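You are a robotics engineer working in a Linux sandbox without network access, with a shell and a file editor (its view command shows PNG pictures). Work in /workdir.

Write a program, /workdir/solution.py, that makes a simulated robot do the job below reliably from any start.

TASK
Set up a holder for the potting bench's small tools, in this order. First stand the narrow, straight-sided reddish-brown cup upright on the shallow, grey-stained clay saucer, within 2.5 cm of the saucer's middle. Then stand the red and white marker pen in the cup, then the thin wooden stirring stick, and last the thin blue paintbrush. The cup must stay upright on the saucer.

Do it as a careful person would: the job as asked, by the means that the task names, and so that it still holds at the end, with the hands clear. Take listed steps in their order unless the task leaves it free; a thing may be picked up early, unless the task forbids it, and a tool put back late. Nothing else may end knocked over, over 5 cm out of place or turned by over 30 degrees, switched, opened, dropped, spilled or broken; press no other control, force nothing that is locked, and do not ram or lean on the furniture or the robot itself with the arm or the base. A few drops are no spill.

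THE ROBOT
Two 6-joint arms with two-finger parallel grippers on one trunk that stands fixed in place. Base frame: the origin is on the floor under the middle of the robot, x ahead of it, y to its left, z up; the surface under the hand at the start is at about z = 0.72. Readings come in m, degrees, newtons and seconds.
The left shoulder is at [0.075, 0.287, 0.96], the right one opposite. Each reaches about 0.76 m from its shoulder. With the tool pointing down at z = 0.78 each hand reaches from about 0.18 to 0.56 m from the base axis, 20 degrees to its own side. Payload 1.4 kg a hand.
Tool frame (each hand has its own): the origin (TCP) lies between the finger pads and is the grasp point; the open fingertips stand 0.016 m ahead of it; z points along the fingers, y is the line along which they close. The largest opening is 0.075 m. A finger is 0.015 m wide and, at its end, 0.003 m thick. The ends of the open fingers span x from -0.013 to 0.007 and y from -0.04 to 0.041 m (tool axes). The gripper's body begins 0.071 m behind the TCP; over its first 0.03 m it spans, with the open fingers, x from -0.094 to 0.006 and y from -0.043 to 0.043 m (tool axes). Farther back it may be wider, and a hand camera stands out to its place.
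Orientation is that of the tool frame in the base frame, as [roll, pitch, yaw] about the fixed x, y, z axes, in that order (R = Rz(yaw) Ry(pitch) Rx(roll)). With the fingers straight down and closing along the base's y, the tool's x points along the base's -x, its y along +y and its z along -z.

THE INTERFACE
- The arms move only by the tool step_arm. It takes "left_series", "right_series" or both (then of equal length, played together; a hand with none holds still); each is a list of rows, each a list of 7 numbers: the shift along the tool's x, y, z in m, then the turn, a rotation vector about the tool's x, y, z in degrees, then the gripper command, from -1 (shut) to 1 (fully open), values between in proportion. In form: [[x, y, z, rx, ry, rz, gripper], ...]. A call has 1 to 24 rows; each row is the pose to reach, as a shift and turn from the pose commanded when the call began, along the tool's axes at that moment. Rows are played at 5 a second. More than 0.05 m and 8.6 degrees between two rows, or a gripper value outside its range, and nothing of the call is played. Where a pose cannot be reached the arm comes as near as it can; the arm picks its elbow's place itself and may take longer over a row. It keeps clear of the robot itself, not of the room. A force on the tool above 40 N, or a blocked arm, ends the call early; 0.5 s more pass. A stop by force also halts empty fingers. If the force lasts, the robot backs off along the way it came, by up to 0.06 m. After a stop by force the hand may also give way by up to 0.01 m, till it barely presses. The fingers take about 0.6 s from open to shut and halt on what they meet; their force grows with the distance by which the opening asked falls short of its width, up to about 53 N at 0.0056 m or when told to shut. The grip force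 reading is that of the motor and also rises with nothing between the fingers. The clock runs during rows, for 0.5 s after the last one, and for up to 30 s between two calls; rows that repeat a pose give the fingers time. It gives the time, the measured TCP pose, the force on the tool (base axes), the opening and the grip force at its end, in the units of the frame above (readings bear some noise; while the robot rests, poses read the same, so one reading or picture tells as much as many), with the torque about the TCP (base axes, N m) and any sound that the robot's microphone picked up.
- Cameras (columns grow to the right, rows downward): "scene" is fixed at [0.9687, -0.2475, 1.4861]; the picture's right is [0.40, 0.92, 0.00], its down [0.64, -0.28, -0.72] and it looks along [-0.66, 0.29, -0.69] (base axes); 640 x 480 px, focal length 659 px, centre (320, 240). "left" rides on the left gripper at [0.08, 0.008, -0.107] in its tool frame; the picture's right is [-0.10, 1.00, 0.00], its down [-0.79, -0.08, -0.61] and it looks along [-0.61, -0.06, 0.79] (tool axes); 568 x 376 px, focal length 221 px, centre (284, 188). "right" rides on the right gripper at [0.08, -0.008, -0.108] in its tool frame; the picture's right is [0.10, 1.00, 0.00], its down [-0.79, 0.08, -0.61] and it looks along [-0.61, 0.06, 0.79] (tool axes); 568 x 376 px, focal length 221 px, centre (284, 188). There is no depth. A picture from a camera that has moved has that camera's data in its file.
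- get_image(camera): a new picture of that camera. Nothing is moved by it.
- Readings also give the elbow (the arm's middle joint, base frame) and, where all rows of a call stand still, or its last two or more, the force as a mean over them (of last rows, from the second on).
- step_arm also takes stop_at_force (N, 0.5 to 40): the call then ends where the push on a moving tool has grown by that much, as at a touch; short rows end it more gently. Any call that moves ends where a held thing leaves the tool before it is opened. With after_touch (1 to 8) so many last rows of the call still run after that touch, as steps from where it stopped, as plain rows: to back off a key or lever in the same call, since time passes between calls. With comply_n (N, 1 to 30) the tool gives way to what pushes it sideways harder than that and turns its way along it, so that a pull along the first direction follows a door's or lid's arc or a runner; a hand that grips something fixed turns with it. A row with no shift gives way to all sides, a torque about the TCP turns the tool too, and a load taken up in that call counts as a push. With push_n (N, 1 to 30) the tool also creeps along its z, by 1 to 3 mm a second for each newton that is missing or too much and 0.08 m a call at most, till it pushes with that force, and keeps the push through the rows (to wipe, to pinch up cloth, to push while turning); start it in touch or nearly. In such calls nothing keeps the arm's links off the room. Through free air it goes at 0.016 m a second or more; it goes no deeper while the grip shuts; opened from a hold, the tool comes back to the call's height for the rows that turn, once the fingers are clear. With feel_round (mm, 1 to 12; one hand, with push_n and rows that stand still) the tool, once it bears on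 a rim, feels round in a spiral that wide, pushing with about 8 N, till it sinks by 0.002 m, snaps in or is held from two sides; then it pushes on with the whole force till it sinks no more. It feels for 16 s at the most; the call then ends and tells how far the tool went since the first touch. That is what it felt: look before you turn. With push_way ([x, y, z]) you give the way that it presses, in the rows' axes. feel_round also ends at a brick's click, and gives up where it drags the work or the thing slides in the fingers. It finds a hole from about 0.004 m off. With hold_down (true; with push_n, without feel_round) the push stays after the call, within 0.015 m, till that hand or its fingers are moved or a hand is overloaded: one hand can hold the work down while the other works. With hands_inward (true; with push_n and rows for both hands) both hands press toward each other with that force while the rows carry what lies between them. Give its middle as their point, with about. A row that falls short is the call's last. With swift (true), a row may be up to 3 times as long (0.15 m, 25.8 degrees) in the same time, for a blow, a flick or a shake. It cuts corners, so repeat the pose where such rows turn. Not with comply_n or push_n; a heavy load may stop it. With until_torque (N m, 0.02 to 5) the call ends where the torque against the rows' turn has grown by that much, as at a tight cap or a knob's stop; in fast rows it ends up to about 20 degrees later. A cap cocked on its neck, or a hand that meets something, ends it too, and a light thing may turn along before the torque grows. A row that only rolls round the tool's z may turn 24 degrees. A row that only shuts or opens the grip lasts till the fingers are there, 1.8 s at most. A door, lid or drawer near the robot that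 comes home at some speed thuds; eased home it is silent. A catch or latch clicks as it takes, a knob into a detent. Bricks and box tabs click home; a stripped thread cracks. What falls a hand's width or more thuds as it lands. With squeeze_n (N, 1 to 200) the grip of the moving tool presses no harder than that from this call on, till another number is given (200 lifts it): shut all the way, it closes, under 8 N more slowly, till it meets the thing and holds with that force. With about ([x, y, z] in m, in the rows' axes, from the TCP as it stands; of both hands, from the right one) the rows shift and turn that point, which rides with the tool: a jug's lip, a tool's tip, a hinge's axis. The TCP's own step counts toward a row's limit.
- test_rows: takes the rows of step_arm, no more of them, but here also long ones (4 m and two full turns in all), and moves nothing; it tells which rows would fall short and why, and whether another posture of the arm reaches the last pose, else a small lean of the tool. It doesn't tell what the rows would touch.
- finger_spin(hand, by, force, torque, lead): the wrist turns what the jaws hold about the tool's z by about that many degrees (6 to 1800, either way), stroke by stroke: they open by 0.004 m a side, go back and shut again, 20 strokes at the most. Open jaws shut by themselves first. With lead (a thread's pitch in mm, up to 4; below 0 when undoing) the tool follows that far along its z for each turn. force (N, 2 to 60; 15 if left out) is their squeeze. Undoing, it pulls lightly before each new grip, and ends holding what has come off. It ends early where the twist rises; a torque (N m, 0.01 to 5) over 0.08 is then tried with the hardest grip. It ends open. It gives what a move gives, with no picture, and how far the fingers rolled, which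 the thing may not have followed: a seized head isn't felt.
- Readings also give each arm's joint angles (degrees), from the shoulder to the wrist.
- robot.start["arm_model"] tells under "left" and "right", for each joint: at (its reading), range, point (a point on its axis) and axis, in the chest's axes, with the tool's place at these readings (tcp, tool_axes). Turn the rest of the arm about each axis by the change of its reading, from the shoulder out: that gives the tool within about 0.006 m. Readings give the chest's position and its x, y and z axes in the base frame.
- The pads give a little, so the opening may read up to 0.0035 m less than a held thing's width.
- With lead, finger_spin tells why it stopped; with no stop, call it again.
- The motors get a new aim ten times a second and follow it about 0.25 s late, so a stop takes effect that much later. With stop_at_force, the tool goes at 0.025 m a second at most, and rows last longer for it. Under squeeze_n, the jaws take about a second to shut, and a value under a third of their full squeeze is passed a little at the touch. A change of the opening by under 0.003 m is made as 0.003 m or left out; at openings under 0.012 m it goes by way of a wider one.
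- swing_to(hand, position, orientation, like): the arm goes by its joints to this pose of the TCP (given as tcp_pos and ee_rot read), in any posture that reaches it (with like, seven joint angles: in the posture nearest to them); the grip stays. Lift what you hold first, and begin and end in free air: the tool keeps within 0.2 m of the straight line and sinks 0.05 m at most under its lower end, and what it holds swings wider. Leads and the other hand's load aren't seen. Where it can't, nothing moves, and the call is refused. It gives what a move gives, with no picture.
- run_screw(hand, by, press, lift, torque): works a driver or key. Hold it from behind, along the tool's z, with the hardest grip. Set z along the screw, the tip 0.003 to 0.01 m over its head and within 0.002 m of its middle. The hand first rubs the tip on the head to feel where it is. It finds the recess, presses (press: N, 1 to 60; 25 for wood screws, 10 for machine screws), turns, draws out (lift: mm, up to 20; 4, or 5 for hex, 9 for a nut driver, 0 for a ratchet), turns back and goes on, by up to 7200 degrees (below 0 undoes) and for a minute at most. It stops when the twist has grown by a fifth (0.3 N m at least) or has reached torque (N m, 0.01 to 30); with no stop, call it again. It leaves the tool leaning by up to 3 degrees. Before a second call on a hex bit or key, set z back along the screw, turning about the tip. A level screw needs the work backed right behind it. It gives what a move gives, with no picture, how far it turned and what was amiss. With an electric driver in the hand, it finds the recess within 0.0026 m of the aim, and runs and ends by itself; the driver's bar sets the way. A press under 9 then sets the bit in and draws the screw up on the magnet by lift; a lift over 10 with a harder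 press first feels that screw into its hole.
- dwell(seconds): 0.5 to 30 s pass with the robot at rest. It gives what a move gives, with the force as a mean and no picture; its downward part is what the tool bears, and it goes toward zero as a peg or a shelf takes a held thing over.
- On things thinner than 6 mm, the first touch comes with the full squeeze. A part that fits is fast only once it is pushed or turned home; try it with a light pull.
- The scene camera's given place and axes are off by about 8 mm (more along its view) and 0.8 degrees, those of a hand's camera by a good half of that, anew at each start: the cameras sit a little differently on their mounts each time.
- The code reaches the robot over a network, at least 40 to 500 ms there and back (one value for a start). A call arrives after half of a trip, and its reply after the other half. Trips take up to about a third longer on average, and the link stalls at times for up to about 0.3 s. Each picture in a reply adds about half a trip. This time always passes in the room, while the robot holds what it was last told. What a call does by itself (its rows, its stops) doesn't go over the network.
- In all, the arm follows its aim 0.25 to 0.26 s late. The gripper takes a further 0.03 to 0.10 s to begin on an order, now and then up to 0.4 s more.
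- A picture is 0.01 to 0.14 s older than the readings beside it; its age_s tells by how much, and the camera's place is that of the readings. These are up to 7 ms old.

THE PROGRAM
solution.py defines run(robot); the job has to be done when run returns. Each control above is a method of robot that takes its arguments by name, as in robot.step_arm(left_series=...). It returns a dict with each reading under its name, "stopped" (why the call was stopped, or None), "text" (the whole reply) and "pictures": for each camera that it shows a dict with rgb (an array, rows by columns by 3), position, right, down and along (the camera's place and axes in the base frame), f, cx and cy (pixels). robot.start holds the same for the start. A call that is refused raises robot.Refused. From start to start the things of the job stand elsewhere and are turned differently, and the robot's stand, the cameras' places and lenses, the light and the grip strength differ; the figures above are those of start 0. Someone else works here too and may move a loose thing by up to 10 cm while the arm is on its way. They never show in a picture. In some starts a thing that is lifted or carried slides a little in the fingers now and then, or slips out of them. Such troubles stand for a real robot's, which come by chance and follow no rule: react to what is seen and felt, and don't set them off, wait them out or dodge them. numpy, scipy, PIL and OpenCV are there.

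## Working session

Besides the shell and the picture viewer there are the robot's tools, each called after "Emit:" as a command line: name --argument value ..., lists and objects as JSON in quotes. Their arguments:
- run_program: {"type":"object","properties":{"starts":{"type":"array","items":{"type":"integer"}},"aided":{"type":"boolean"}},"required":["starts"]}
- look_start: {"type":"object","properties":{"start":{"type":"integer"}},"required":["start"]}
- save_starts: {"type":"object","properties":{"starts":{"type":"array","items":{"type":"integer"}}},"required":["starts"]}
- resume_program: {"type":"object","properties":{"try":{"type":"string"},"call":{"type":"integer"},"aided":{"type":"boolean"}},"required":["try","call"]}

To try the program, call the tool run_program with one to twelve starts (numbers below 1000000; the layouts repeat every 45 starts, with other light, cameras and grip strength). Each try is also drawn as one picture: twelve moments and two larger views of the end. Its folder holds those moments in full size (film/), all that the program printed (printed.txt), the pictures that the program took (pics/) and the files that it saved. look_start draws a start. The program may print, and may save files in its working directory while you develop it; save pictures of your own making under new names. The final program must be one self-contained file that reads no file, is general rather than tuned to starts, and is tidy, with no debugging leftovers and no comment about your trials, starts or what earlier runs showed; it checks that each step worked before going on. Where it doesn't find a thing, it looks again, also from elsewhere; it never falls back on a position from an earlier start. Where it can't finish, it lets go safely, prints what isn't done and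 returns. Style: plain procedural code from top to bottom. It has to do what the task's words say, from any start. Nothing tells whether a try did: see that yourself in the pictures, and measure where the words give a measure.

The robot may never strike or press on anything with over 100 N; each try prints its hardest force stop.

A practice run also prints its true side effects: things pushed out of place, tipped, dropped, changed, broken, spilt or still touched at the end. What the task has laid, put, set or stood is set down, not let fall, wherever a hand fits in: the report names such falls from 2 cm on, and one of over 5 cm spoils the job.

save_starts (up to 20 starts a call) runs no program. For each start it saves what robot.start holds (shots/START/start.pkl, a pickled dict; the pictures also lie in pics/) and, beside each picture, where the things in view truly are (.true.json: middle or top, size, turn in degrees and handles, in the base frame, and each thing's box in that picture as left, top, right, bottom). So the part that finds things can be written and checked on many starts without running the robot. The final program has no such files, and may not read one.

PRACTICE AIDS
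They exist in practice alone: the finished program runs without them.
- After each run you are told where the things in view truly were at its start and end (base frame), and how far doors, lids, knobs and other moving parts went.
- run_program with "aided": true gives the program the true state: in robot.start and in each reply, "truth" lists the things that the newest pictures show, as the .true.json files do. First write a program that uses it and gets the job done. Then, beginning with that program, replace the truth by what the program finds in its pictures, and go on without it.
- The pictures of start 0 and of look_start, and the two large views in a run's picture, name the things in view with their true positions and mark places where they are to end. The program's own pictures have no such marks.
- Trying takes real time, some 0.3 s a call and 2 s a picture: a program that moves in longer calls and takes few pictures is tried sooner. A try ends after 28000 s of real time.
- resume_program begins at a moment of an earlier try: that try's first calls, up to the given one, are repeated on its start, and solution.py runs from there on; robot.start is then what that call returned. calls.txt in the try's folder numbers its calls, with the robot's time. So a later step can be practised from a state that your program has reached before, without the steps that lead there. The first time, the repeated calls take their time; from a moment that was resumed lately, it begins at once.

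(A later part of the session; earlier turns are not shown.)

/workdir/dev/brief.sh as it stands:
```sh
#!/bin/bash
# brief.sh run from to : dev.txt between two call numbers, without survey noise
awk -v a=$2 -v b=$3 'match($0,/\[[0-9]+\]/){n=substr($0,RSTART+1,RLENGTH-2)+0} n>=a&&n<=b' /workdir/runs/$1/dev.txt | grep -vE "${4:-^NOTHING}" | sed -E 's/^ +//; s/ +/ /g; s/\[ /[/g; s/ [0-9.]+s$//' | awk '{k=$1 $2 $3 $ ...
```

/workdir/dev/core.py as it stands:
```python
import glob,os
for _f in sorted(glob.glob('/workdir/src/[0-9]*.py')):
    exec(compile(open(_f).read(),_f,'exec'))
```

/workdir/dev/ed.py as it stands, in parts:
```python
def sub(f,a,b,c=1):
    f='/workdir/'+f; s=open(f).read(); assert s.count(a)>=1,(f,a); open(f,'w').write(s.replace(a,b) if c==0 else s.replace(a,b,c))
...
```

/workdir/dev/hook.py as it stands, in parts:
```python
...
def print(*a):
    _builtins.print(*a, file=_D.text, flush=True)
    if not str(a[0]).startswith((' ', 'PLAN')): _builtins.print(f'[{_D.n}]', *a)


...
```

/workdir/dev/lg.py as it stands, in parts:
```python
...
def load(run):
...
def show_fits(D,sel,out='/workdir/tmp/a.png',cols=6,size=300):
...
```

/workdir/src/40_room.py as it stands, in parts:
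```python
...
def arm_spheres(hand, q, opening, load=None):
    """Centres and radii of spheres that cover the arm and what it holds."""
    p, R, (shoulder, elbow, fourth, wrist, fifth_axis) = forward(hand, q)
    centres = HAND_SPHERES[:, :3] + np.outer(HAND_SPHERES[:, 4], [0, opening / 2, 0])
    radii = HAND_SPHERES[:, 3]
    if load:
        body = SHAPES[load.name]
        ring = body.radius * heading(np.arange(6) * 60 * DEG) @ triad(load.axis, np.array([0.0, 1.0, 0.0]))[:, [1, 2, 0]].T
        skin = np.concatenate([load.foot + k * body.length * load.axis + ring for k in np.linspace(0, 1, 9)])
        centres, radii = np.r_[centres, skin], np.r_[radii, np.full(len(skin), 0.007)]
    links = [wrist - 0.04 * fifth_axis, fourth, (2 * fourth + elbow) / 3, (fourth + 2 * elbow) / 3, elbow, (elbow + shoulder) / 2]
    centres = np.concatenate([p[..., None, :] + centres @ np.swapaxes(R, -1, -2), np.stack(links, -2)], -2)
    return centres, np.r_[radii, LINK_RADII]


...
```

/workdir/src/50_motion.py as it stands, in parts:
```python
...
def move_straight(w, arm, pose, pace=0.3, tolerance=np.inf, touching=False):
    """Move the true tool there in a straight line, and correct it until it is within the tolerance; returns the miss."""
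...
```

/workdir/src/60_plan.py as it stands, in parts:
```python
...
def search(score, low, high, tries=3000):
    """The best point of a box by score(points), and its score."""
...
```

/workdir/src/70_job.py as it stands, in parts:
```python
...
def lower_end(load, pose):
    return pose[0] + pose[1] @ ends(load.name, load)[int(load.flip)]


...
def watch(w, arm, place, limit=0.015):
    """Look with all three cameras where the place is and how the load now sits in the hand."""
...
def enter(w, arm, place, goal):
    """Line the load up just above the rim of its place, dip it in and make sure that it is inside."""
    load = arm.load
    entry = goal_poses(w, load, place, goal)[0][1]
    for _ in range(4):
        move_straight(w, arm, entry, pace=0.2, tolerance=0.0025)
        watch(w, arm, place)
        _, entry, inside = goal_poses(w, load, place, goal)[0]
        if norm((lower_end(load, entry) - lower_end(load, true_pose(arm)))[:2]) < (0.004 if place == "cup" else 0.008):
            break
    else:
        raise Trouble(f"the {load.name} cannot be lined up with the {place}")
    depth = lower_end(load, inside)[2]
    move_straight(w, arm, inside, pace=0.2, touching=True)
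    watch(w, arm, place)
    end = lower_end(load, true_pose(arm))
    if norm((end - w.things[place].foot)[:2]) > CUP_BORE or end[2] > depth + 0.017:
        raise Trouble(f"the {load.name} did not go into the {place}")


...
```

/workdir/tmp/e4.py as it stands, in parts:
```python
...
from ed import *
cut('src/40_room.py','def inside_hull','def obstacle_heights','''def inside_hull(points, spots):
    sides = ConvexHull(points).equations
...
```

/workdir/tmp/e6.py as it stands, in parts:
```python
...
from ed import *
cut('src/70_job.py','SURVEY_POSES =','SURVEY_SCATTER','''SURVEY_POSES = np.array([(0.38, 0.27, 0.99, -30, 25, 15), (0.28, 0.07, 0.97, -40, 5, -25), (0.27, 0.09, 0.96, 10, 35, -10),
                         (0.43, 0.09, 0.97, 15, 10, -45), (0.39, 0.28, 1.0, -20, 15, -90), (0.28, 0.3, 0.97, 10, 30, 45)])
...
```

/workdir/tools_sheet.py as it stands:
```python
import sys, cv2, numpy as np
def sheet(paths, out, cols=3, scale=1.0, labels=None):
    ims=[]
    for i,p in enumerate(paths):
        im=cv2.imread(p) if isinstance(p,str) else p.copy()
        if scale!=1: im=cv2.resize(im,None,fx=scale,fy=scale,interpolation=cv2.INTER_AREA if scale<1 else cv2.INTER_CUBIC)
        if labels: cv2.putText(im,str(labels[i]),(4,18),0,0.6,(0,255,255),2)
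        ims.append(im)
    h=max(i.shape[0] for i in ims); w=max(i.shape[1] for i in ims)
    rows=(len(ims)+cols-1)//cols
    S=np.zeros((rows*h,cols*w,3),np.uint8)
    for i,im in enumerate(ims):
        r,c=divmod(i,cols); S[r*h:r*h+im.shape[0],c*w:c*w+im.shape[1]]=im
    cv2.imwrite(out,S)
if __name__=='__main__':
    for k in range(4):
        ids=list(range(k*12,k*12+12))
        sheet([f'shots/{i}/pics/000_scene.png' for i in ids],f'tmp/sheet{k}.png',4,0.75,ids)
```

```bash
cd /workdir; dev/brief.sh 010_start107 118 145 'view |fit (cup|saucer|marker)' | cut -c1-140; echo; dev/brief.sh 010_start110 157 183 'view |fit (cup|saucer|marker|stick)' | cut -c1-140
```

```text
[118] fit stick lying q0.49 tot0.81 c[326.9 84.3 724. ] az-135 el0 err[1.9 -0.7 0. ] tilt 90/90
[119] t=260 at left [382.7 140.7 733.6] q[-15 47 100 39 -12 -60] err[0.2 -0.3 2.9] 0.3deg F[0.9 -0.6 3.2] w27.9
[120] grip left 0 -> 6.7 28.8N
TRUTH [121] stirring stick moved 47 to [0.324, 0.084, 0.771] tilt 90
[121] t=265 at left [383.1 140.1 786.5] q[-15 41 99 47 -12 -60] err[-1.5 -0.3 -1.2] 0.1deg F[-0.2 -0.4 -2.8] w6.7
[123] fit stick held q0.63 tot0.95 c[325. 82.5 772. ] az-135 el-0 err[1. -1.5 1. ] tilt 90/90
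load foot[-11.8 0.1 10.3] axis[98.4 -0.2 17.7]
goal 51[-13. -11.9 -3.3 -13.2]
TRUTH [124] stirring stick moved 79 to [0.389, 0.05, 0.8] tilt 110
TRUTH [125] stirring stick moved 136 to [0.48, -0.002, 0.886] tilt 144
TRUTH [126] stirring stick moved 90 to [0.546, -0.045, 0.929] tilt 172
[126] t=279 at left [547.2 -40.7 1012.1] q[-32 26 95 -14 -10 -3] err[0.7 0.1 1.1] 0.5deg F[-1.2 1.1 0.2] w6.7
[128] t=286 at right [446.2 -104.2 826.9] q[23 25 142 -39 -5 86] err[-1.3 -1.9 -1.1] 0.5deg F[0.4 0.1 2.4] w40.4
[131] fit stick held q0.75 tot1.27 c[546.4 -47.3 930. ] az173 el-82 err[0.4 -2.3 1. ] tilt 8/172
load foot[-9.9 -0.6 11. ] axis[98.6 -0.2 16.7]
goal 51[-3.7 15.4 6.7 9.7]
TRUTH [132] stirring stick moved 33 to [0.541, -0.061, 0.958] tilt 175
TRUTH [133] stirring stick moved 51 to [0.553, -0.018, 0.933] tilt 170
TRUTH [134] stirring stick moved 12 to [0.558, -0.029, 0.931] tilt 171
[134] t=294 at left [559.8 -29.5 1013.9] q[-30 27 91 -9 -11 1] err[-0.1 0.9 0.8] 0.4deg F[-5.2 2.5 -0.4] w6.7
TRUTH [135] stirring stick moved 25 to [0.554, -0.026, 0.906] tilt 171
[135] t=297 at left [556.4 -27.6 988.9] q[-30 28 95 -14 -11 1] err[-0.2 1.6 0.7] 0.3deg F[-0.2 -0.3 1.6] w6.7
[138] fit stick held q0.66 tot1.43 c[554.5 -28.1 906. ] az151 el-81 err[0.5 -2.1 -0. ] tilt 9/171
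load foot[-10.9 0.1 10.6] axis[98.6 -0.3 16.8]
TRUTH [139] stirring stick moved 36 to [0.549, -0.025, 0.87] tilt 171
[139] t=301 at left [551. -25.6 952.9] q[-30 30 101 -22 -11 1] err[-0.2 -0.7 -0.4] 0.2deg F[0.9 0.4 0.9] w6.7
[142] fit stick held q0.69 tot1.63 c[546.9 -25.6 853.7] az149 el-81 err[-2.1 -0.6 -16.3] tilt 9/171
load foot[5.4 0.1 13.1] axis[98.6 -0.1 16.7]
TRUTH [143] stirring stick moved 36 to [0.543, -0.024, 0.835] tilt 171
[143] t=305 at left [546.5 -23.2 918. ] q[-30 33 105 -30 -12 0] err[-0.7 -1.3 -0.8] 0.6deg F[-1.5 0.9 1.3] w6.7
TRUTH [144] stirring stick moved 28 to [0.557, -0.03, 0.811] tilt 154
[144] grip left 28 -> 27.8 0.0N
[145] t=310 at left [495. 18.7 956.1] q[-29 17 120 -28 -13 1] err[-0.6 -1.7 0.1] 0.3deg F[6. -2.9 -2.4] w27.8

[158] fit brush lying q0.70 tot1.03 c[394.3 -1.5 724.5] az121 el0 err[-1.7 4.5 -0.5] tilt 90/0
[159] t=352 at right [373.1 33.3 733.6] q[55 61 69 51 -8 -62] err[-0.3 -2.5 2.7] 0.7deg F[-2.9 -4.7 3.3] w27.8
[160] grip right 0 -> 7.6 36.0N
TRUTH [161] art brush moved 46 to [0.393, -0.009, 0.771] tilt 0
[161] t=358 at right [372.2 30.2 786. ] q[55 56 68 59 -8 -63] err[-1.1 -2.6 -2.5] 0.6deg F[0.2 -0.1 -2. ] w7.6
[163] fit brush held q0.72 tot1.09 c[391.9 -6. 771. ] az121 el2 err[-1.1 3. -0. ] tilt 88/0
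load foot[148.4 -0.6 41.4] axis[-97.9 0.2 -20.5]
goal -208[7.4 -13.8 -0.7 -11.7]
TRUTH [164] art brush moved 116 to [0.461, 0.048, 0.845] tilt 38
TRUTH [165] art brush moved 91 to [0.505, 0.054, 0.925] tilt 69
TRUTH [166] art brush moved 60 to [0.55, 0.028, 0.955] tilt 89
[166] t=372 at right [543.6 18.9 993.5] q[24 27 102 -28 36 -10] err[-0.6 0.9 2.8] 0.2deg F[2.1 1.9 0.8] w7.6
[168] t=379 at left [482.2 88.5 808.3] q[-30 37 135 -50 24 -87] err[-0.9 0.9 -2.2] 0.1deg F[0.4 0.4 2.4] w27.8
[171] fit brush held q0.60 tot0.89 c[550.2 30.2 955.5] az151 el84 err[0.2 2.2 0.5] tilt 6/89
load foot[148.5 2.9 40. ] axis[-98.4 0.1 -17.8]
goal -207[10.2 11.6 4.4 10.6]
TRUTH [172] art brush moved 17 to [0.563, 0.039, 0.951] tilt 91
[172] t=383 at right [557.6 29.4 993.4] q[24 31 99 -31 39 -6] err[-0.6 -1.6 -1.3] 0.4deg F[-7.8 -2.9 0.5] w7.6
TRUTH [173] art brush moved 22 to [0.567, 0.04, 0.929] tilt 92
[173] t=385 at right [559.5 29.7 968.4] q[24 34 100 -36 38 -6] err[0.7 -0.3 1. ] 0.2deg F[-1.2 0.3 1.9] w7.6
[176] fit brush held q0.59 tot1.13 c[567.3 42.1 928.4] az-172 el85 err[0.3 2.1 -0.6] tilt 5/92
load foot[150. 1.6 39.7] axis[-98.4 0.5 -17.8]
TRUTH [177] art brush moved 36 to [0.568, 0.041, 0.893] tilt 92
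[177] t=390 at right [561.7 30.8 934.7] q[24 39 102 -43 38 -5] err[-1.2 0.2 -1.2] 0.2deg F[-1.5 -0.3 0.9] w7.6
[180] fit brush held q0.64 tot1.17 c[569.1 43. 876.2] az-168 el86 err[1.1 2. -16.8] tilt 4/92
load foot[165.8 0.9 41.5] axis[-98.4 0.4 -17.7]
TRUTH [181] art brush moved 34 to [0.571, 0.042, 0.859] tilt 92
[181] t=394 at right [563.7 32.2 899.5] q[24 44 102 -48 38 -5] err[0.3 0.3 0.3] 0.2deg F[-2.7 -0.7 1.2] w7.6
TRUTH [182] art brush moved 26 to [0.559, 0.032, 0.838] tilt 103
[182] grip right 28 -> 27.5 0.0N
TRUTH [183] art brush moved 14 to [0.553, 0.02, 0.834] tilt 109
[183] t=399 at right [531.4 -29.2 924.6] q[18 32 116 -50 44 -7] err[0.9 0.8 0.7] 0.4deg F[3.1 1.5 -2.2] w27.5
```

```bash
cd /workdir; python3 - <<'E'
import sys; sys.path.insert(0,'dev')
from ed import *
sub('src/70_job.py','''    """Line the load up just above the rim of its place, dip it in and make sure that it is inside."""
''','''    """Line the load up just above the rim of its place, dip it in and make sure that it is inside.

    With its lower end hidden it can seem to have slid down, and would be let go too high, so such a slide is not counted.
    """
''')
sub('src/70_job.py','''    depth = lower_end(load, inside)[2]
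    move_straight(w, arm, inside, pace=0.2, touching=True)
    watch(w, arm, place)
''','''    depth, foot = lower_end(load, inside)[2], load.foot
    move_straight(w, arm, inside, pace=0.2, touching=True)
    watch(w, arm, place)
    downward = load.axis if load.flip else -load.axis
    load.foot = load.foot - max((load.foot - foot) @ downward, 0) * downward
''')
sub('src/40_room.py','''    links = [wrist - 0.04 * fifth_axis, fourth, (2 * fourth + elbow) / 3, (fourth + 2 * elbow) / 3, elbow, (elbow + shoulder) / 2]
''','''    forearm = [fourth + share * (elbow - fourth) for share in np.linspace(0, 1, 4)]
    links = [wrist - 0.04 * fifth_axis, *forearm, (elbow + shoulder) / 2]
''')
E
dev/build.sh; python3 -c "print([s%45 for s in (181,184,186,188,191,194,196,201)])"; rm -rf runs/00[1-8]_*/log.pkl; df -h /workdir | tail -1
```

```text
1541 solution.py
[1, 4, 6, 8, 11, 14, 16, 21]
/dev/vda        252G  4.5G   77G   6% /
```

Emit:
run_program --starts '[184,185,186,188,189,191,194,195]' --aided true

```text
start 184: the program ran to its end; ended at 446 s after 188 calls; force stops 0; side effects: none; picture: runs/012_start184/film.png
truly, at the start (base frame, m): stick cup middle [0.674, -0.11, 0.76], turned -109.0 degrees; clay saucer middle [0.53, 0.058, 0.73], turned 65.0 degrees; marker pen middle [0.359, -0.072, 0.729], turned 147.0 degrees; stirring stick middle [0.579, 0.17, 0.724], turned -135.0 degrees; art brush middle [0.307, 0.095, 0.725], turned 65.0 degrees; rubber stamp middle [0.421, -0.23, 0.759], turned -144.0 degrees; ink pad middle [0.368, -0.353, 0.728], turned -135.0 degrees; dial middle [0.513, -0.322, 0.768], turned to 0.0 degrees (shut 0.0, open 355.0); kitchen timer middle [0.513, -0.322, 0.737], turned -135.0 degrees; index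 card middle [0.233, -0.438, 0.721], turned -128.0 degrees
truly, at the end (base frame, m): stick cup middle [0.53, 0.059, 0.765], turned -91.0 degrees; clay saucer middle [0.53, 0.058, 0.73], turned 65.0 degrees; marker pen middle [0.541, 0.051, 0.796], turned 134.0 degrees; stirring stick middle [0.527, 0.083, 0.814], turned 136.0 degrees; art brush middle [0.557, 0.078, 0.828], turned 24.0 degrees; index card middle [0.233, -0.438, 0.721], turned -128.0 degrees; ink pad middle [0.368, -0.353, 0.728], turned -135.0 degrees; rubber stamp middle [0.421, -0.23, 0.759], turned -144.0 degrees; dial middle [0.513, -0.322, 0.768], turned to 0.0 degrees (shut 0.0, open 355.0); mixing beaker middle [0.318, -0.601, 0.775], turned -135.0 degrees; kitchen timer middle [0.513, -0.322, 0.737], turned -135.0 degrees
truly, parts that move: dial turns from 0 (shut) to 355 (open) degrees: 0 at the start, 0 to 0 on the way, 0 at the end; bench scale tare button slides from 0 (shut) to 2 (open) mm: -0 at the start, -0 to -0 on the way, -0 at the end; desk fan vanes turns from 0 (shut) to 180 (open) degrees: 0 at the start, 0 to 0 on the way, 0 at the end; desk fan speed dial turns from 0 (shut) to 120 (open) degrees: 0 at the start, 0 to 0 on the way, 0 at the end; thermostat dial turns from 0 (shut) to 180 (open) degrees: 0 at the start, 0 to 0 on the way, 0 at the end; printer print key slides from 0 (shut) to 4 (open) mm: -0 at the start, -0 to -0 on the way, -0 at the end; propagator vent slides from 0 (shut) to 45 (open) mm: 0 at the start, 0 to 0 on the way, 0 at the end; plant mister trigger turns from 0 (shut) to 20 (open) degrees: -0 at the start, -0 to -0 on the way, -0 at the end
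[188] The cup stands on the saucer with the three tools in it.
[188] END calls 188 sim 445s real 744s cpu 97s peak 303MB

start 185: the program ran to its end; ended at 558 s after 223 calls; force stops 0; side effects: none; picture: runs/012_start185/film.png
truly, at the start (base frame, m): stick cup middle [0.644, 0.006, 0.76], turned -151.0 degrees; clay saucer middle [0.443, 0.056, 0.73], turned 61.0 degrees; marker pen middle [0.363, -0.209, 0.729], turned -90.0 degrees; stirring stick middle [0.39, 0.23, 0.724], turned -90.0 degrees; art brush middle [0.271, -0.055, 0.725], turned -101.0 degrees; rubber stamp middle [0.56, -0.165, 0.759], turned -99.0 degrees; bench scale tare button middle [0.564, 0.325, 0.739], slid to -0.0 (shut 0.0, open 0.002); ink pad middle [0.61, -0.29, 0.728], turned -90.0 degrees; dial middle [0.69, -0.165, 0.768], turned to 0.0 degrees (shut 0.0, open 355.0)
truly, at the end (base frame, m): stick cup middle [0.446, 0.054, 0.765], turned -173.0 degrees; clay saucer middle [0.443, 0.056, 0.73], turned 61.0 degrees; marker pen middle [0.457, 0.053, 0.793], turned 5.0 degrees; stirring stick middle [0.465, 0.068, 0.813], turned -65.0 degrees; art brush middle [0.476, 0.04, 0.831], turned 0.0 degrees; bench scale tare button middle [0.564, 0.325, 0.739], slid to -0.0 (shut 0.0, open 0.002)
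truly, parts that move: bench scale tare button slides from 0 (shut) to 2 (open) mm: -0 at the start, -0 to -0 on the way, -0 at the end; dial turns from 0 (shut) to 355 (open) degrees: 0 at the start, 0 to 0 on the way, 0 at the end; desk fan speed dial turns from 0 (shut) to 120 (open) degrees: 0 at the start, 0 to 0 on the way, 0 at the end; desk fan vanes turns from 0 (shut) to 180 (open) degrees: 0 at the start, 0 to 0 on the way, 0 at the end; printer print key slides from 0 (shut) to 4 (open) mm: -0 at the start, -0 to -0 on the way, -0 at the end; printer power key slides from 0 (shut) to 4 (open) mm: -0 at the start, -0 to -0 on the way, -0 at the end; thermostat dial turns from 0 (shut) to 180 (open) degrees: 0 at the start, 0 to 0 on the way, 0 at the end; plant mister trigger turns from 0 (shut) to 20 (open) degrees: -0 at the start, -0 to -0 on the way, -0 at the end
[80] Interrupted: the right arm stopped: stopped in row 6 (right hand): the held thing left the tool; the commanded pose is now the measured one.
[223] The cup stands on the saucer with the three tools in it.
[223] END calls 223 sim 557s real 832s cpu 122s peak 313MB

start 186: the program ran to its end; ended at 457 s after 181 calls; force stops 0; side effects: none; picture: runs/012_start186/film.png
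truly, at the start (base frame, m): stick cup middle [0.506, -0.206, 0.76], turned -106.0 degrees; clay saucer middle [0.489, 0.079, 0.73], turned 48.0 degrees; marker pen middle [0.401, -0.071, 0.729], turned 137.0 degrees; stirring stick middle [0.544, 0.135, 0.724], turned -135.0 degrees; art brush middle [0.226, -0.092, 0.725], turned -52.0 degrees; mixing beaker middle [0.283, -0.636, 0.775], turned -135.0 degrees; index card middle [0.198, -0.474, 0.721], turned -128.0 degrees; ink pad middle [0.332, -0.389, 0.728], turned -135.0 degrees; sponge middle [0.085, -0.58, 0.736]; dial middle [0.477, -0.357, 0.768], turned to 0.0 degrees (shut 0.0, open 355.0); rubber stamp middle [0.385, -0.265, 0.759], turned -144.0 degrees; desk fan vanes middle [0.599, -0.562, 0.985], turned to 0.0 degrees (shut 0.0, open 180.0); kitchen timer middle [0.477, -0.357, 0.737], turned -135.0 degrees; desk fan middle [0.577, -0.598, 0.919], turned 149.0 degrees; desk fan speed dial middle [0.614, -0.538, 0.767], turned to 0.0 degrees (shut 0.0, open 120.0)
truly, at the end (base frame, m): stick cup middle [0.489, 0.083, 0.765], turned -50.0 degrees; clay saucer middle [0.489, 0.079, 0.73], turned 48.0 degrees; marker pen middle [0.485, 0.067, 0.796], turned -120.0 degrees; stirring stick middle [0.512, 0.081, 0.81], turned 148.0 degrees; art brush middle [0.511, 0.108, 0.828], turned 41.0 degrees; ink pad middle [0.332, -0.389, 0.728], turned -135.0 degrees; rubber stamp middle [0.385, -0.265, 0.759], turned -144.0 degrees; index card middle [0.198, -0.474, 0.721], turned -128.0 degrees; dial middle [0.477, -0.357, 0.768], turned to 0.0 degrees (shut 0.0, open 355.0); kitchen timer middle [0.477, -0.357, 0.737], turned -135.0 degrees; sponge middle [0.085, -0.58, 0.736]; mixing beaker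 middle [0.283, -0.636, 0.775], turned -135.0 degrees
truly, parts that move: dial turns from 0 (shut) to 355 (open) degrees: 0 at the start, 0 to 0 on the way, 0 at the end; desk fan vanes turns from 0 (shut) to 180 (open) degrees: 0 at the start, 0 to 0 on the way, 0 at the end; desk fan speed dial turns from 0 (shut) to 120 (open) degrees: 0 at the start, 0 to 0 on the way, 0 at the end; bench scale tare button slides from 0 (shut) to 2 (open) mm: -0 at the start, -0 to -0 on the way, -0 at the end; printer print key slides from 0 (shut) to 4 (open) mm: -0 at the start, -0 to -0 on the way, -0 at the end; thermostat dial turns from 0 (shut) to 180 (open) degrees: 0 at the start, 0 to 0 on the way, 0 at the end; printer power key slides from 0 (shut) to 4 (open) mm: -0 at the start, -0 to -0 on the way, -0 at the end
[181] The cup stands on the saucer with the three tools in it.
[181] END calls 181 sim 456s real 726s cpu 96s peak 308MB

start 188: the program ran to its end; ended at 687 s after 299 calls; force stops 0; side effects: none; picture: runs/012_start188/film.png
truly, at the start (base frame, m): stick cup middle [0.672, -0.101, 0.76], turned 50.0 degrees; clay saucer middle [0.476, 0.08, 0.73], turned -52.0 degrees; marker pen middle [0.363, -0.066, 0.729], turned -76.0 degrees; stirring stick middle [0.544, 0.135, 0.724], turned -135.0 degrees; art brush middle [0.284, -0.13, 0.725], turned -45.0 degrees; rubber stamp middle [0.385, -0.265, 0.759], turned -144.0 degrees; dial middle [0.477, -0.357, 0.768], turned to 0.0 degrees (shut 0.0, open 355.0); ink pad middle [0.332, -0.389, 0.728], turned -135.0 degrees; kitchen timer middle [0.477, -0.357, 0.737], turned -135.0 degrees
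truly, at the end (base frame, m): stick cup middle [0.479, 0.083, 0.765], turned 90.0 degrees; clay saucer middle [0.476, 0.08, 0.73], turned -52.0 degrees; marker pen middle [0.472, 0.073, 0.795], turned 70.0 degrees; stirring stick middle [0.487, 0.106, 0.811], turned 109.0 degrees; art brush middle [0.472, 0.09, 0.841], turned 25.0 degrees; ink pad middle [0.332, -0.389, 0.728], turned -135.0 degrees; rubber stamp middle [0.385, -0.265, 0.759], turned -144.0 degrees; index card middle [0.198, -0.474, 0.721], turned -128.0 degrees; dial middle [0.477, -0.357, 0.768], turned to 0.0 degrees (shut 0.0, open 355.0); kitchen timer middle [0.477, -0.357, 0.737], turned -135.0 degrees; mixing beaker middle [0.283, -0.636, 0.775], turned -135.0 degrees
truly, parts that move: dial turns from 0 (shut) to 355 (open) degrees: 0 at the start, 0 to 0 on the way, 0 at the end; bench scale tare button slides from 0 (shut) to 2 (open) mm: -0 at the start, -0 to -0 on the way, -0 at the end; desk fan vanes turns from 0 (shut) to 180 (open) degrees: 0 at the start, 0 to 0 on the way, 0 at the end; desk fan speed dial turns from 0 (shut) to 120 (open) degrees: 0 at the start, 0 to 0 on the way, 0 at the end; thermostat dial turns from 0 (shut) to 180 (open) degrees: 0 at the start, 0 to 0 on the way, 0 at the end; printer power key slides from 0 (shut) to 4 (open) mm: -0 at the start, -0 to -0 on the way, -0 at the end; propagator vent slides from 0 (shut) to 45 (open) mm: 0 at the start, 0 to 0 on the way, 0 at the end; printer print key slides from 0 (shut) to 4 (open) mm: -0 at the start, -0 to -0 on the way, -0 at the end
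[98] Interrupted: the marker cannot be made out in the hand.
[189] Interrupted: the left arm stopped: stopped in row 13 (left hand): the held thing left the tool; the commanded pose is now the measured one.
[299] The cup stands on the saucer with the three tools in it.
[299] END calls 299 sim 687s real 1053s cpu 168s peak 304MB

start 189: the program ran to its end; ended at 434 s after 185 calls; force stops 0; side effects: none; picture: runs/012_start189/film.png
truly, at the start (base frame, m): stick cup middle [0.626, -0.121, 0.76], turned 130.0 degrees; clay saucer middle [0.475, -0.03, 0.73], turned 179.0 degrees; marker pen middle [0.324, -0.231, 0.729], turned -119.0 degrees; stirring stick middle [0.579, 0.17, 0.724], turned -135.0 degrees; art brush middle [0.325, 0.039, 0.725], turned 55.0 degrees; rubber stamp middle [0.421, -0.23, 0.759], turned -144.0 degrees; ink pad middle [0.368, -0.353, 0.728], turned -135.0 degrees; dial middle [0.513, -0.322, 0.768], turned to 0.0 degrees (shut 0.0, open 355.0); kitchen timer middle [0.513, -0.322, 0.737], turned -135.0 degrees; index card middle [0.233, -0.438, 0.721], turned -128.0 degrees
truly, at the end (base frame, m): stick cup middle [0.473, -0.03, 0.765], turned 127.0 degrees; clay saucer middle [0.475, -0.03, 0.73], turned 179.0 degrees; marker pen middle [0.487, -0.028, 0.796], turned 169.0 degrees; stirring stick middle [0.48, -0.007, 0.81], turned 113.0 degrees; art brush middle [0.441, -0.015, 0.827], turned 143.0 degrees; index card middle [0.233, -0.438, 0.721], turned -128.0 degrees; ink pad middle [0.368, -0.353, 0.728], turned -135.0 degrees; rubber stamp middle [0.421, -0.23, 0.759], turned -144.0 degrees; dial middle [0.513, -0.322, 0.768], turned to 0.0 degrees (shut 0.0, open 355.0); mixing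 beaker middle [0.318, -0.601, 0.775], turned -135.0 degrees; kitchen timer middle [0.513, -0.322, 0.737], turned -135.0 degrees
truly, parts that move: dial turns from 0 (shut) to 355 (open) degrees: 0 at the start, 0 to 0 on the way, 0 at the end; bench scale tare button slides from 0 (shut) to 2 (open) mm: -0 at the start, -0 to -0 on the way, -0 at the end; desk fan vanes turns from 0 (shut) to 180 (open) degrees: 0 at the start, 0 to 0 on the way, 0 at the end; desk fan speed dial turns from 0 (shut) to 120 (open) degrees: 0 at the start, 0 to 0 on the way, 0 at the end; printer print key slides from 0 (shut) to 4 (open) mm: -0 at the start, -0 to -0 on the way, -0 at the end; thermostat dial turns from 0 (shut) to 180 (open) degrees: 0 at the start, 0 to 0 on the way, 0 at the end; printer power key slides from 0 (shut) to 4 (open) mm: -0 at the start, -0 to -0 on the way, -0 at the end
[185] The cup stands on the saucer with the three tools in it.
[185] END calls 185 sim 434s real 697s cpu 101s peak 304MB

start 191: the program ran to its end; ended at 407 s after 184 calls; force stops 0; side effects: none; picture: runs/012_start191/film.png
truly, at the start (base frame, m): stick cup middle [0.484, -0.17, 0.76], turned -84.0 degrees; clay saucer middle [0.493, 0.015, 0.73], turned 122.0 degrees; marker pen middle [0.235, -0.1, 0.729], turned 21.0 degrees; stirring stick middle [0.579, 0.17, 0.724], turned -135.0 degrees; art brush middle [0.407, 0.096, 0.725], turned 39.0 degrees; mixing beaker middle [0.318, -0.601, 0.775], turned -135.0 degrees; index card middle [0.233, -0.438, 0.721], turned -128.0 degrees; ink pad middle [0.368, -0.353, 0.728], turned -135.0 degrees; dial middle [0.513, -0.322, 0.768], turned to 0.0 degrees (shut 0.0, open 355.0); rubber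 stamp middle [0.421, -0.23, 0.759], turned -144.0 degrees; kitchen timer middle [0.513, -0.322, 0.737], turned -135.0 degrees; desk fan middle [0.613, -0.563, 0.919], turned 149.0 degrees
truly, at the end (base frame, m): stick cup middle [0.493, 0.017, 0.765], turned -50.0 degrees; clay saucer middle [0.493, 0.015, 0.73], turned 122.0 degrees; marker pen middle [0.503, 0.012, 0.794], turned -39.0 degrees; stirring stick middle [0.517, 0.019, 0.816], turned -4.0 degrees; art brush middle [0.487, 0.05, 0.829], turned 82.0 degrees; index card middle [0.233, -0.438, 0.721], turned -128.0 degrees; ink pad middle [0.368, -0.353, 0.728], turned -135.0 degrees; rubber stamp middle [0.421, -0.23, 0.759], turned -144.0 degrees; dial middle [0.513, -0.322, 0.768], turned to 0.0 degrees (shut 0.0, open 355.0); mixing beaker middle [0.318, -0.601, 0.775], turned -135.0 degrees; kitchen timer middle [0.513, -0.322, 0.737], turned -135.0 degrees
truly, parts that move: dial turns from 0 (shut) to 355 (open) degrees: 0 at the start, 0 to 0 on the way, 0 at the end; bench scale tare button slides from 0 (shut) to 2 (open) mm: -0 at the start, -0 to -0 on the way, -0 at the end; desk fan vanes turns from 0 (shut) to 180 (open) degrees: 0 at the start, 0 to 0 on the way, 0 at the end; desk fan speed dial turns from 0 (shut) to 120 (open) degrees: 0 at the start, 0 to 0 on the way, 0 at the end
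[184] The cup stands on the saucer with the three tools in it.
[184] END calls 184 sim 407s real 684s cpu 96s peak 299MB

start 194: the program ran to its end; ended at 418 s after 190 calls; force stops 0; side effects: none; picture: runs/012_start194/film.png
truly, at the start (base frame, m): stick cup middle [0.626, -0.177, 0.76], turned -153.0 degrees; clay saucer middle [0.473, -0.013, 0.73], turned -138.0 degrees; marker pen middle [0.395, -0.153, 0.729], turned -23.0 degrees; stirring stick middle [0.544, 0.135, 0.724], turned -135.0 degrees; art brush middle [0.24, -0.124, 0.725], turned 31.0 degrees; rubber stamp middle [0.385, -0.265, 0.759], turned -144.0 degrees; dial middle [0.477, -0.357, 0.768], turned to 0.0 degrees (shut 0.0, open 355.0); ink pad middle [0.332, -0.389, 0.728], turned -135.0 degrees; kitchen timer middle [0.477, -0.357, 0.737], turned -135.0 degrees; index card middle [0.198, -0.474, 0.721], turned -128.0 degrees; desk fan vanes middle [0.599, -0.562, 0.985], turned to 0.0 degrees (shut 0.0, open 180.0); mixing beaker middle [0.283, -0.636, 0.775], turned -135.0 degrees; desk fan middle [0.577, -0.598, 0.919], turned 149.0 degrees; desk fan speed dial middle [0.613, -0.538, 0.767], turned to 0.0 degrees (shut 0.0, open 120.0)
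truly, at the end (base frame, m): stick cup middle [0.472, -0.01, 0.765], turned -126.0 degrees; clay saucer middle [0.473, -0.013, 0.73], turned -138.0 degrees; marker pen middle [0.486, -0.016, 0.796], turned -24.0 degrees; stirring stick middle [0.479, 0.012, 0.81], turned 119.0 degrees; art brush middle [0.445, 0.011, 0.828], turned 129.0 degrees; ink pad middle [0.332, -0.389, 0.728], turned -135.0 degrees; rubber stamp middle [0.385, -0.265, 0.759], turned -144.0 degrees; index card middle [0.198, -0.474, 0.721], turned -128.0 degrees; dial middle [0.477, -0.357, 0.768], turned to 0.0 degrees (shut 0.0, open 355.0); kitchen timer middle [0.477, -0.357, 0.737], turned -135.0 degrees; sponge middle [0.085, -0.58, 0.736]; mixing beaker middle [0.283, -0.636, 0.775], turned -135.0 degrees
truly, parts that move: dial turns from 0 (shut) to 355 (open) degrees: 0 at the start, 0 to 0 on the way, 0 at the end; desk fan vanes turns from 0 (shut) to 180 (open) degrees: 0 at the start, 0 to 0 on the way, 0 at the end; desk fan speed dial turns from 0 (shut) to 120 (open) degrees: 0 at the start, 0 to 0 on the way, 0 at the end; bench scale tare button slides from 0 (shut) to 2 (open) mm: -0 at the start, -0 to -0 on the way, -0 at the end; thermostat dial turns from 0 (shut) to 180 (open) degrees: 0 at the start, 0 to 0 on the way, 0 at the end; printer power key slides from 0 (shut) to 4 (open) mm: -0 at the start, -0 to -0 on the way, -0 at the end; printer print key slides from 0 (shut) to 4 (open) mm: -0 at the start, -0 to -0 on the way, -0 at the end
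[190] The cup stands on the saucer with the three tools in it.
[190] END calls 190 sim 418s real 701s cpu 102s peak 302MB

start 195: the program ran to its end; ended at 459 s after 184 calls; force stops 0; side effects: none; picture: runs/012_start195/film.png
truly, at the start (base frame, m): stick cup middle [0.652, -0.197, 0.76], turned 134.0 degrees; clay saucer middle [0.528, 0.034, 0.73], turned 123.0 degrees; marker pen middle [0.3, -0.229, 0.729], turned 55.0 degrees; stirring stick middle [0.579, 0.17, 0.724], turned -135.0 degrees; art brush middle [0.316, -0.005, 0.725], turned 56.0 degrees; rubber stamp middle [0.421, -0.23, 0.759], turned -144.0 degrees; ink pad middle [0.368, -0.353, 0.728], turned -135.0 degrees; dial middle [0.513, -0.322, 0.768], turned to 0.0 degrees (shut 0.0, open 355.0); kitchen timer middle [0.513, -0.322, 0.737], turned -135.0 degrees; index card middle [0.233, -0.438, 0.721], turned -128.0 degrees; desk fan vanes middle [0.634, -0.527, 0.985], turned to 0.0 degrees (shut 0.0, open 180.0); mixing beaker middle [0.318, -0.601, 0.775], turned -135.0 degrees; desk fan middle [0.613, -0.563, 0.919], turned 149.0 degrees
truly, at the end (base frame, m): stick cup middle [0.53, 0.037, 0.765], turned 167.0 degrees; clay saucer middle [0.528, 0.034, 0.73], turned 123.0 degrees; marker pen middle [0.543, 0.035, 0.795], turned -40.0 degrees; stirring stick middle [0.533, 0.061, 0.81], turned 128.0 degrees; art brush middle [0.498, 0.023, 0.828], turned -169.0 degrees; index card middle [0.233, -0.438, 0.721], turned -128.0 degrees; ink pad middle [0.368, -0.353, 0.728], turned -135.0 degrees; rubber stamp middle [0.421, -0.23, 0.759], turned -144.0 degrees; sponge middle [0.12, -0.544, 0.736]; dial middle [0.513, -0.322, 0.768], turned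 to 0.0 degrees (shut 0.0, open 355.0); mixing beaker middle [0.318, -0.601, 0.775], turned -135.0 degrees; kitchen timer middle [0.513, -0.322, 0.737], turned -135.0 degrees
truly, parts that move: dial turns from 0 (shut) to 355 (open) degrees: 0 at the start, 0 to 0 on the way, 0 at the end; desk fan vanes turns from 0 (shut) to 180 (open) degrees: 0 at the start, 0 to 0 on the way, 0 at the end; bench scale tare button slides from 0 (shut) to 2 (open) mm: -0 at the start, -0 to -0 on the way, -0 at the end; desk fan speed dial turns from 0 (shut) to 120 (open) degrees: 0 at the start, 0 to 0 on the way, 0 at the end; printer print key slides from 0 (shut) to 4 (open) mm: -0 at the start, -0 to -0 on the way, -0 at the end; printer power key slides from 0 (shut) to 4 (open) mm: -0 at the start, -0 to -0 on the way, -0 at the end; thermostat dial turns from 0 (shut) to 180 (open) degrees: 0 at the start, 0 to 0 on the way, 0 at the end
[184] The cup stands on the saucer with the three tools in it.
[184] END calls 184 sim 458s real 724s cpu 96s peak 303MB
```

```bash
cd /workdir; python3 dev/t_sum.py 012; dev/brief.sh 012_start188 74 112 'view |fit (cup|saucer)' | cut -c1-140; echo; dev/brief.sh 012_start188 180 192 'view |fit (cup|saucer)' | cut -c1-140
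```

```text
012_start184 off 1 end 1 nudged 0 tilt 0 Fmax 12@36 ['er pen1', ' stick13', 'er pen0', ' stick4', ' brush13']
012_start185 off 4 end 4 nudged 0 tilt 0 Fmax 12@92 ['er pen4', ' stick8', ' brush10']
012_start186 off 4 end 4 nudged 0 tilt 0 Fmax 9@151 ['er pen1', ' stick10', 'er pen0', ' brush14']
012_start188 off 4 end 4 nudged 0 tilt 0 Fmax 9@72 ['er pen0', ' stick10']
012_start189 off 2 end 2 nudged 0 tilt 0 Fmax 11@127 ['er pen1', ' stick9', ' brush0']
012_start191 off 2 end 2 nudged 0 tilt 0 Fmax 13@120 ['er pen3', ' stick3', 'er pen0', ' brush16']
012_start194 off 3 end 3 nudged 0 tilt 0 Fmax 10@150 ['er pen2', ' stick8', ' brush9']
012_start195 off 4 end 4 nudged 0 tilt 0 Fmax 7@22 ['ck cup1', 'er pen1', ' stick16', ' brush2']
[74] fit marker lying q0.58 tot0.63 c[365.7 -63.3 729. ] az103 el0 err[2.7 2.7 0. ] tilt 90/0
[75] t=181 at right [355.3 -18.6 757.8] q[53 58 74 58 -11 -49] err[-0.8 -1. 0.9] 0.2deg F[0.7 0.4 2.5] w39.8
[77] fit marker lying q0.52 tot0.52 c[365.9 -64.1 729. ] az103 el0 err[2.9 1.9 0. ] tilt 90/0
[78] t=184 at right [355.4 -19.5 733.8] q[53 61 74 56 -11 -49] err[-0.8 -2.6 3. ] 0.7deg F[-3.5 -2.2 4.6] w39.7
[79] grip right 0 -> 16.1 20.6N
TRUTH [80] marker pen moved 48 to [0.362, -0.067, 0.777] tilt 1
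[80] t=190 at right [355.3 -21.6 787. ] q[53 55 72 64 -11 -49] err[-0.3 -0.3 -1.2] 0.4deg F[0.4 0.6 -1.2] w16.1
[82] fit marker held q0.44 tot0.41 c[364.1 -62.4 777.5] az103 el-4 err[2.1 4.6 0.5] tilt 86/1
load foot[105.5 0.5 31.8] axis[-98. -0.9 -19.7]
goal 103[-4.9 5.8 2.3 -2.7]
TRUTH [83] marker pen moved 71 to [0.404, -0.011, 0.791] tilt 34
TRUTH [84] marker pen moved 122 to [0.465, 0.047, 0.88] tilt 70
TRUTH [85] marker pen moved 43 to [0.49, 0.072, 0.904] tilt 90
[85] t=205 at right [485.5 62.6 950.3] q[49 28 107 -27 -33 19] err[0.7 0.4 0.5] 0.3deg F[3.6 5.4 -0.5] w16.1
[86] t=209 at left [397.6 213.6 876.4] q[-3 7 129 16 -14 -40] err[-0.2 -0.3 -2.2] 0.5deg F[-3.1 0.1 1.6] w75.0
[89] fit marker held q0.45 tot0.59 c[492.2 71.1 903.5] az-65 el82 err[2.2 -0.9 -0.5] tilt 8/90
load foot[110. 3. 35.2] axis[-97.2 -2. -23.4]
goal 103[-4.3 5.9 1.9 -2.7]
[90] t=212 at right [486.7 61.6 955.5] q[48 27 107 -24 -32 18] err[0.2 -0.3 -2.1] 0.3deg F[-0.3 0.2 -2.4] w16.1
TRUTH [91] marker pen moved 20 to [0.49, 0.072, 0.887] tilt 88
[91] t=214 at right [484.6 64.4 930.5] q[49 30 108 -28 -33 18] err[0. 1.1 1.9] 0.2deg F[0.1 0.2 1.7] w16.1
[94] fit marker held q0.50 tot0.60 c[491.3 71. 885.2] az-56 el82 err[1.3 -1. -1.8] tilt 8/88
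load foot[109.4 0.7 36.7] axis[-97.1 -1.8 -24. ]
TRUTH [95] marker pen moved 39 to [0.485, 0.076, 0.849] tilt 88
[95] t=219 at right [480.2 70.4 895.6] q[49 35 109 -34 -33 19] err[0.3 -0.8 -0.5] 0.2deg F[1. 0.5 1.8] w16.1
[98] fit marker held q0.21 tot0.34 c[487.8 75.4 850.3] az-48 el82 err[2.8 -0.6 1.3] tilt 8/88
load foot[109.4 0.7 36.7] axis[-97.1 -1.8 -24. ]
Interrupted: the marker cannot be made out in the hand.
TRUTH [99] marker pen moved 60 to [0.49, 0.069, 0.908] tilt 88
[99] t=223 at right [486.7 61.6 955.5] q[48 27 107 -24 -31 18] err[0.5 -1.6 -1.3] 0.3deg F[0.5 1.3 -2.1] w16.1
[100] t=226 at left [200. 300. 1000.] q[0 -26 119 80 -1 2] err[-1.1 -0.4 1.3] 0.3deg F[1.1 -1.8 -0.6] w75.0
goal 119[525.7 -151.6]
TRUTH [101] marker pen moved 113 to [0.527, -0.031, 0.87] tilt 68
TRUTH [102] marker pen moved 83 to [0.528, -0.097, 0.819] tilt 35
TRUTH [103] marker pen moved 71 to [0.523, -0.149, 0.771] tilt 1
[103] t=242 at right [501.1 -110.8 778.4] q[33 58 67 56 -14 -86] err[1.4 1.2 1.1] 0.2deg F[-3.1 -2.2 0.2] w16.1
TRUTH [104] marker pen moved 29 to [0.523, -0.15, 0.742] tilt 1
[104] t=245 at right [501.1 -110.8 750.4] q[33 61 68 51 -14 -87] err[0.5 1.1 0.4] 0.2deg F[0. 0.2 1.1] w16.1
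TRUTH [105] marker pen moved 12 to [0.524, -0.149, 0.73] tilt 2
[105] t=247 at right [501.1 -110.8 737.4] q[33 62 69 49 -14 -86] err[1.5 1.5 1.5] 0.9deg F[-0.1 0. 1. ] w16.1
[106] grip right 40 -> 40.1 0.1N
[107] t=251 at right [501.1 -110.8 788.4] q[33 57 67 57 -14 -86] err[-1.1 -0.5 -2.1] 0.1deg F[0.2 -0.4 -2.2] w40.1
[109] fit marker lying q0.60 tot0.69 c[523. -142.9 729. ] az120 el0 err[0. 6.1 0. ] tilt 90/0
[111] t=260 at right [200. -300. 1000.] q[0 -28 120 78 0 1] err[-0.1 0.4 1.2] 0.6deg F[1.8 1.1 1.4] w40.1

[180] t=429 at left [485. 195.2 749.5] q[-10 42 107 8 -19 32] err[-0.1 0.8 -0.3] 0.3deg F[-0.4 0.3 1.3] w28.1
[182] fit stick lying q0.58 tot0.68 c[544.5 135.4 724. ] az135 el0 err[0.5 0.4 0. ] tilt 90/90
[183] t=432 at left [484.8 195.1 733.5] q[-10 44 107 6 -19 33] err[-0.9 -0.6 3.1] 0.3deg F[-3.4 1.3 4. ] w28.1
[184] grip left 0 -> 6.7 24.6N
TRUTH [185] stirring stick moved 48 to [0.544, 0.136, 0.772] tilt 90
[185] t=437 at left [488.1 195.3 786.3] q[-10 37 106 14 -19 33] err[-0.4 0.4 -1.3] 0.2deg F[0.4 -0.1 -2.2] w6.9
[187] fit stick held q0.73 tot0.72 c[534. 146. 738.7] az134 el24 err[-10. 10. -33.3] tilt 66/90
load foot[-84.4 -3.3 149.8] axis[56. 2. -82.8]
TRUTH [188] stirring stick moved 52 to [0.529, 0.15, 0.724] tilt 90
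STOPPED 188 stopped in row 13 (left hand): the held thing left the tool; the commanded pose is now the measured one
Interrupted: the left arm stopped: stopped in row 13 (left hand): the held thing left the tool; the commanded pose is now the measured one.
[190] grip left 25 -> 25.0 0.1N
[191] t=446 at left [488. 195.9 885.2] q[-10 27 96 33 -19 33] err[0.4 -0.8 -0.4] 0.0deg F[-0.1 0.1 -2.8] w25.0
[192] t=450 at left [200. 300. 1000.] q[0 -27 119 79 -1 2] err[0.8 0. 2. ] 0.8deg F[1.3 0.8 0.6] w25.0
```

```bash
cd /workdir; for t in marker stick brush cup; do echo $t $(grep -h "fit $t held" runs/01[0-2]_*/dev.txt | sed -E 's/.* q([0-9.-]+) tot([0-9.-]+).*/\1\/\2/' | sort | head -12); done; cat > tmp/s.py <<'E'
import sys; sys.path.insert(0,'/workdir/dev')
from lg import *
D=load('012_start188'); show_fits(D,lambda f:f['name']=='marker' and f['n'] in (94,98),out='/workdir/tmp/a.png',cols=6,size=280)
E
python3 tmp/s.py; python3 - <<'E'
import re,glob,collections
# lowest accepted quality of the placed rods, per check
low=collections.defaultdict(list)
for f in glob.glob('/workdir/runs/01[0-2]_*/dev.txt'):
    for l in open(f):
        m=re.search(r'\[(\d+)\] fit (\w+) in cup q([\d.-]+) tot([\d.-]+).*err\[\s*([-\d.]+)\s+([-\d.]+)\s+([-\d.]+)',l)
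        if m and sum(float(m[i])**2 for i in (5,6,7))**.5<60: low[m[2]].append((float(m[3]),f.split('/')[3][4:],int(m[1]),round(sum(float(m[i])**2 for i in (5,6,7))**.5)))
for k,v in low.items(): print(k,len(v),sorted(v)[:8])
E
```

```text
marker 0.21/0.34 0.28/0.50 0.33/0.95 0.39/0.98 0.40/0.76 0.40/0.76 0.41/0.72 0.42/0.46 0.43/0.43 0.43/0.74 0.44/0.41 0.44/1.00
stick 0.31/0.58 0.38/0.67 0.39/0.97 0.40/0.69 0.40/0.77 0.42/1.04 0.43/0.69 0.43/0.96 0.44/0.67 0.44/0.68 0.44/0.72 0.45/1.00
brush 0.32/0.43 0.36/0.59 0.38/0.35 0.39/0.60 0.39/0.72 0.42/0.79 0.46/0.71 0.46/0.79 0.46/0.80 0.50/0.66 0.52/0.99 0.53/0.91
cup 0.19/0.28 0.21/0.57 0.22/0.45 0.22/0.53 0.22/0.53 0.24/0.45 0.24/0.56 0.26/0.61 0.28/0.42 0.28/0.48 0.28/0.65 0.28/0.74
marker 207 [(0.31, 'start188', 172, 10), (0.31, 'start188', 295, 6), (0.32, 'start188', 281, 4), (0.41, 'start168', 783, 4), (0.41, 'start184', 151, 6), (0.42, 'start185', 218, 11), (0.45, 'start168', 248, 5), (0.46, 'start168', 232, 3)]
stick 134 [(0.36, 'start103', 268, 3), (0.39, 'start191', 149, 5), (0.4, 'start162', 301, 4), (0.41, 'start103', 282, 3), (0.41, 'start107', 151, 3), (0.41, 'start107', 238, 2), (0.42, 'start103', 286, 17), (0.43, 'start103', 248, 8)]
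brush 44 [(0.38, 'start185', 223, 2), (0.54, 'start93', 280, 11), (0.69, 'start100', 198, 2), (0.7, 'start191', 184, 5), (0.72, 'start110', 185, 2), (0.72, 'start169', 338, 2), (0.73, 'start169', 341, 4), (0.74, 'start172', 363, 2)]
```

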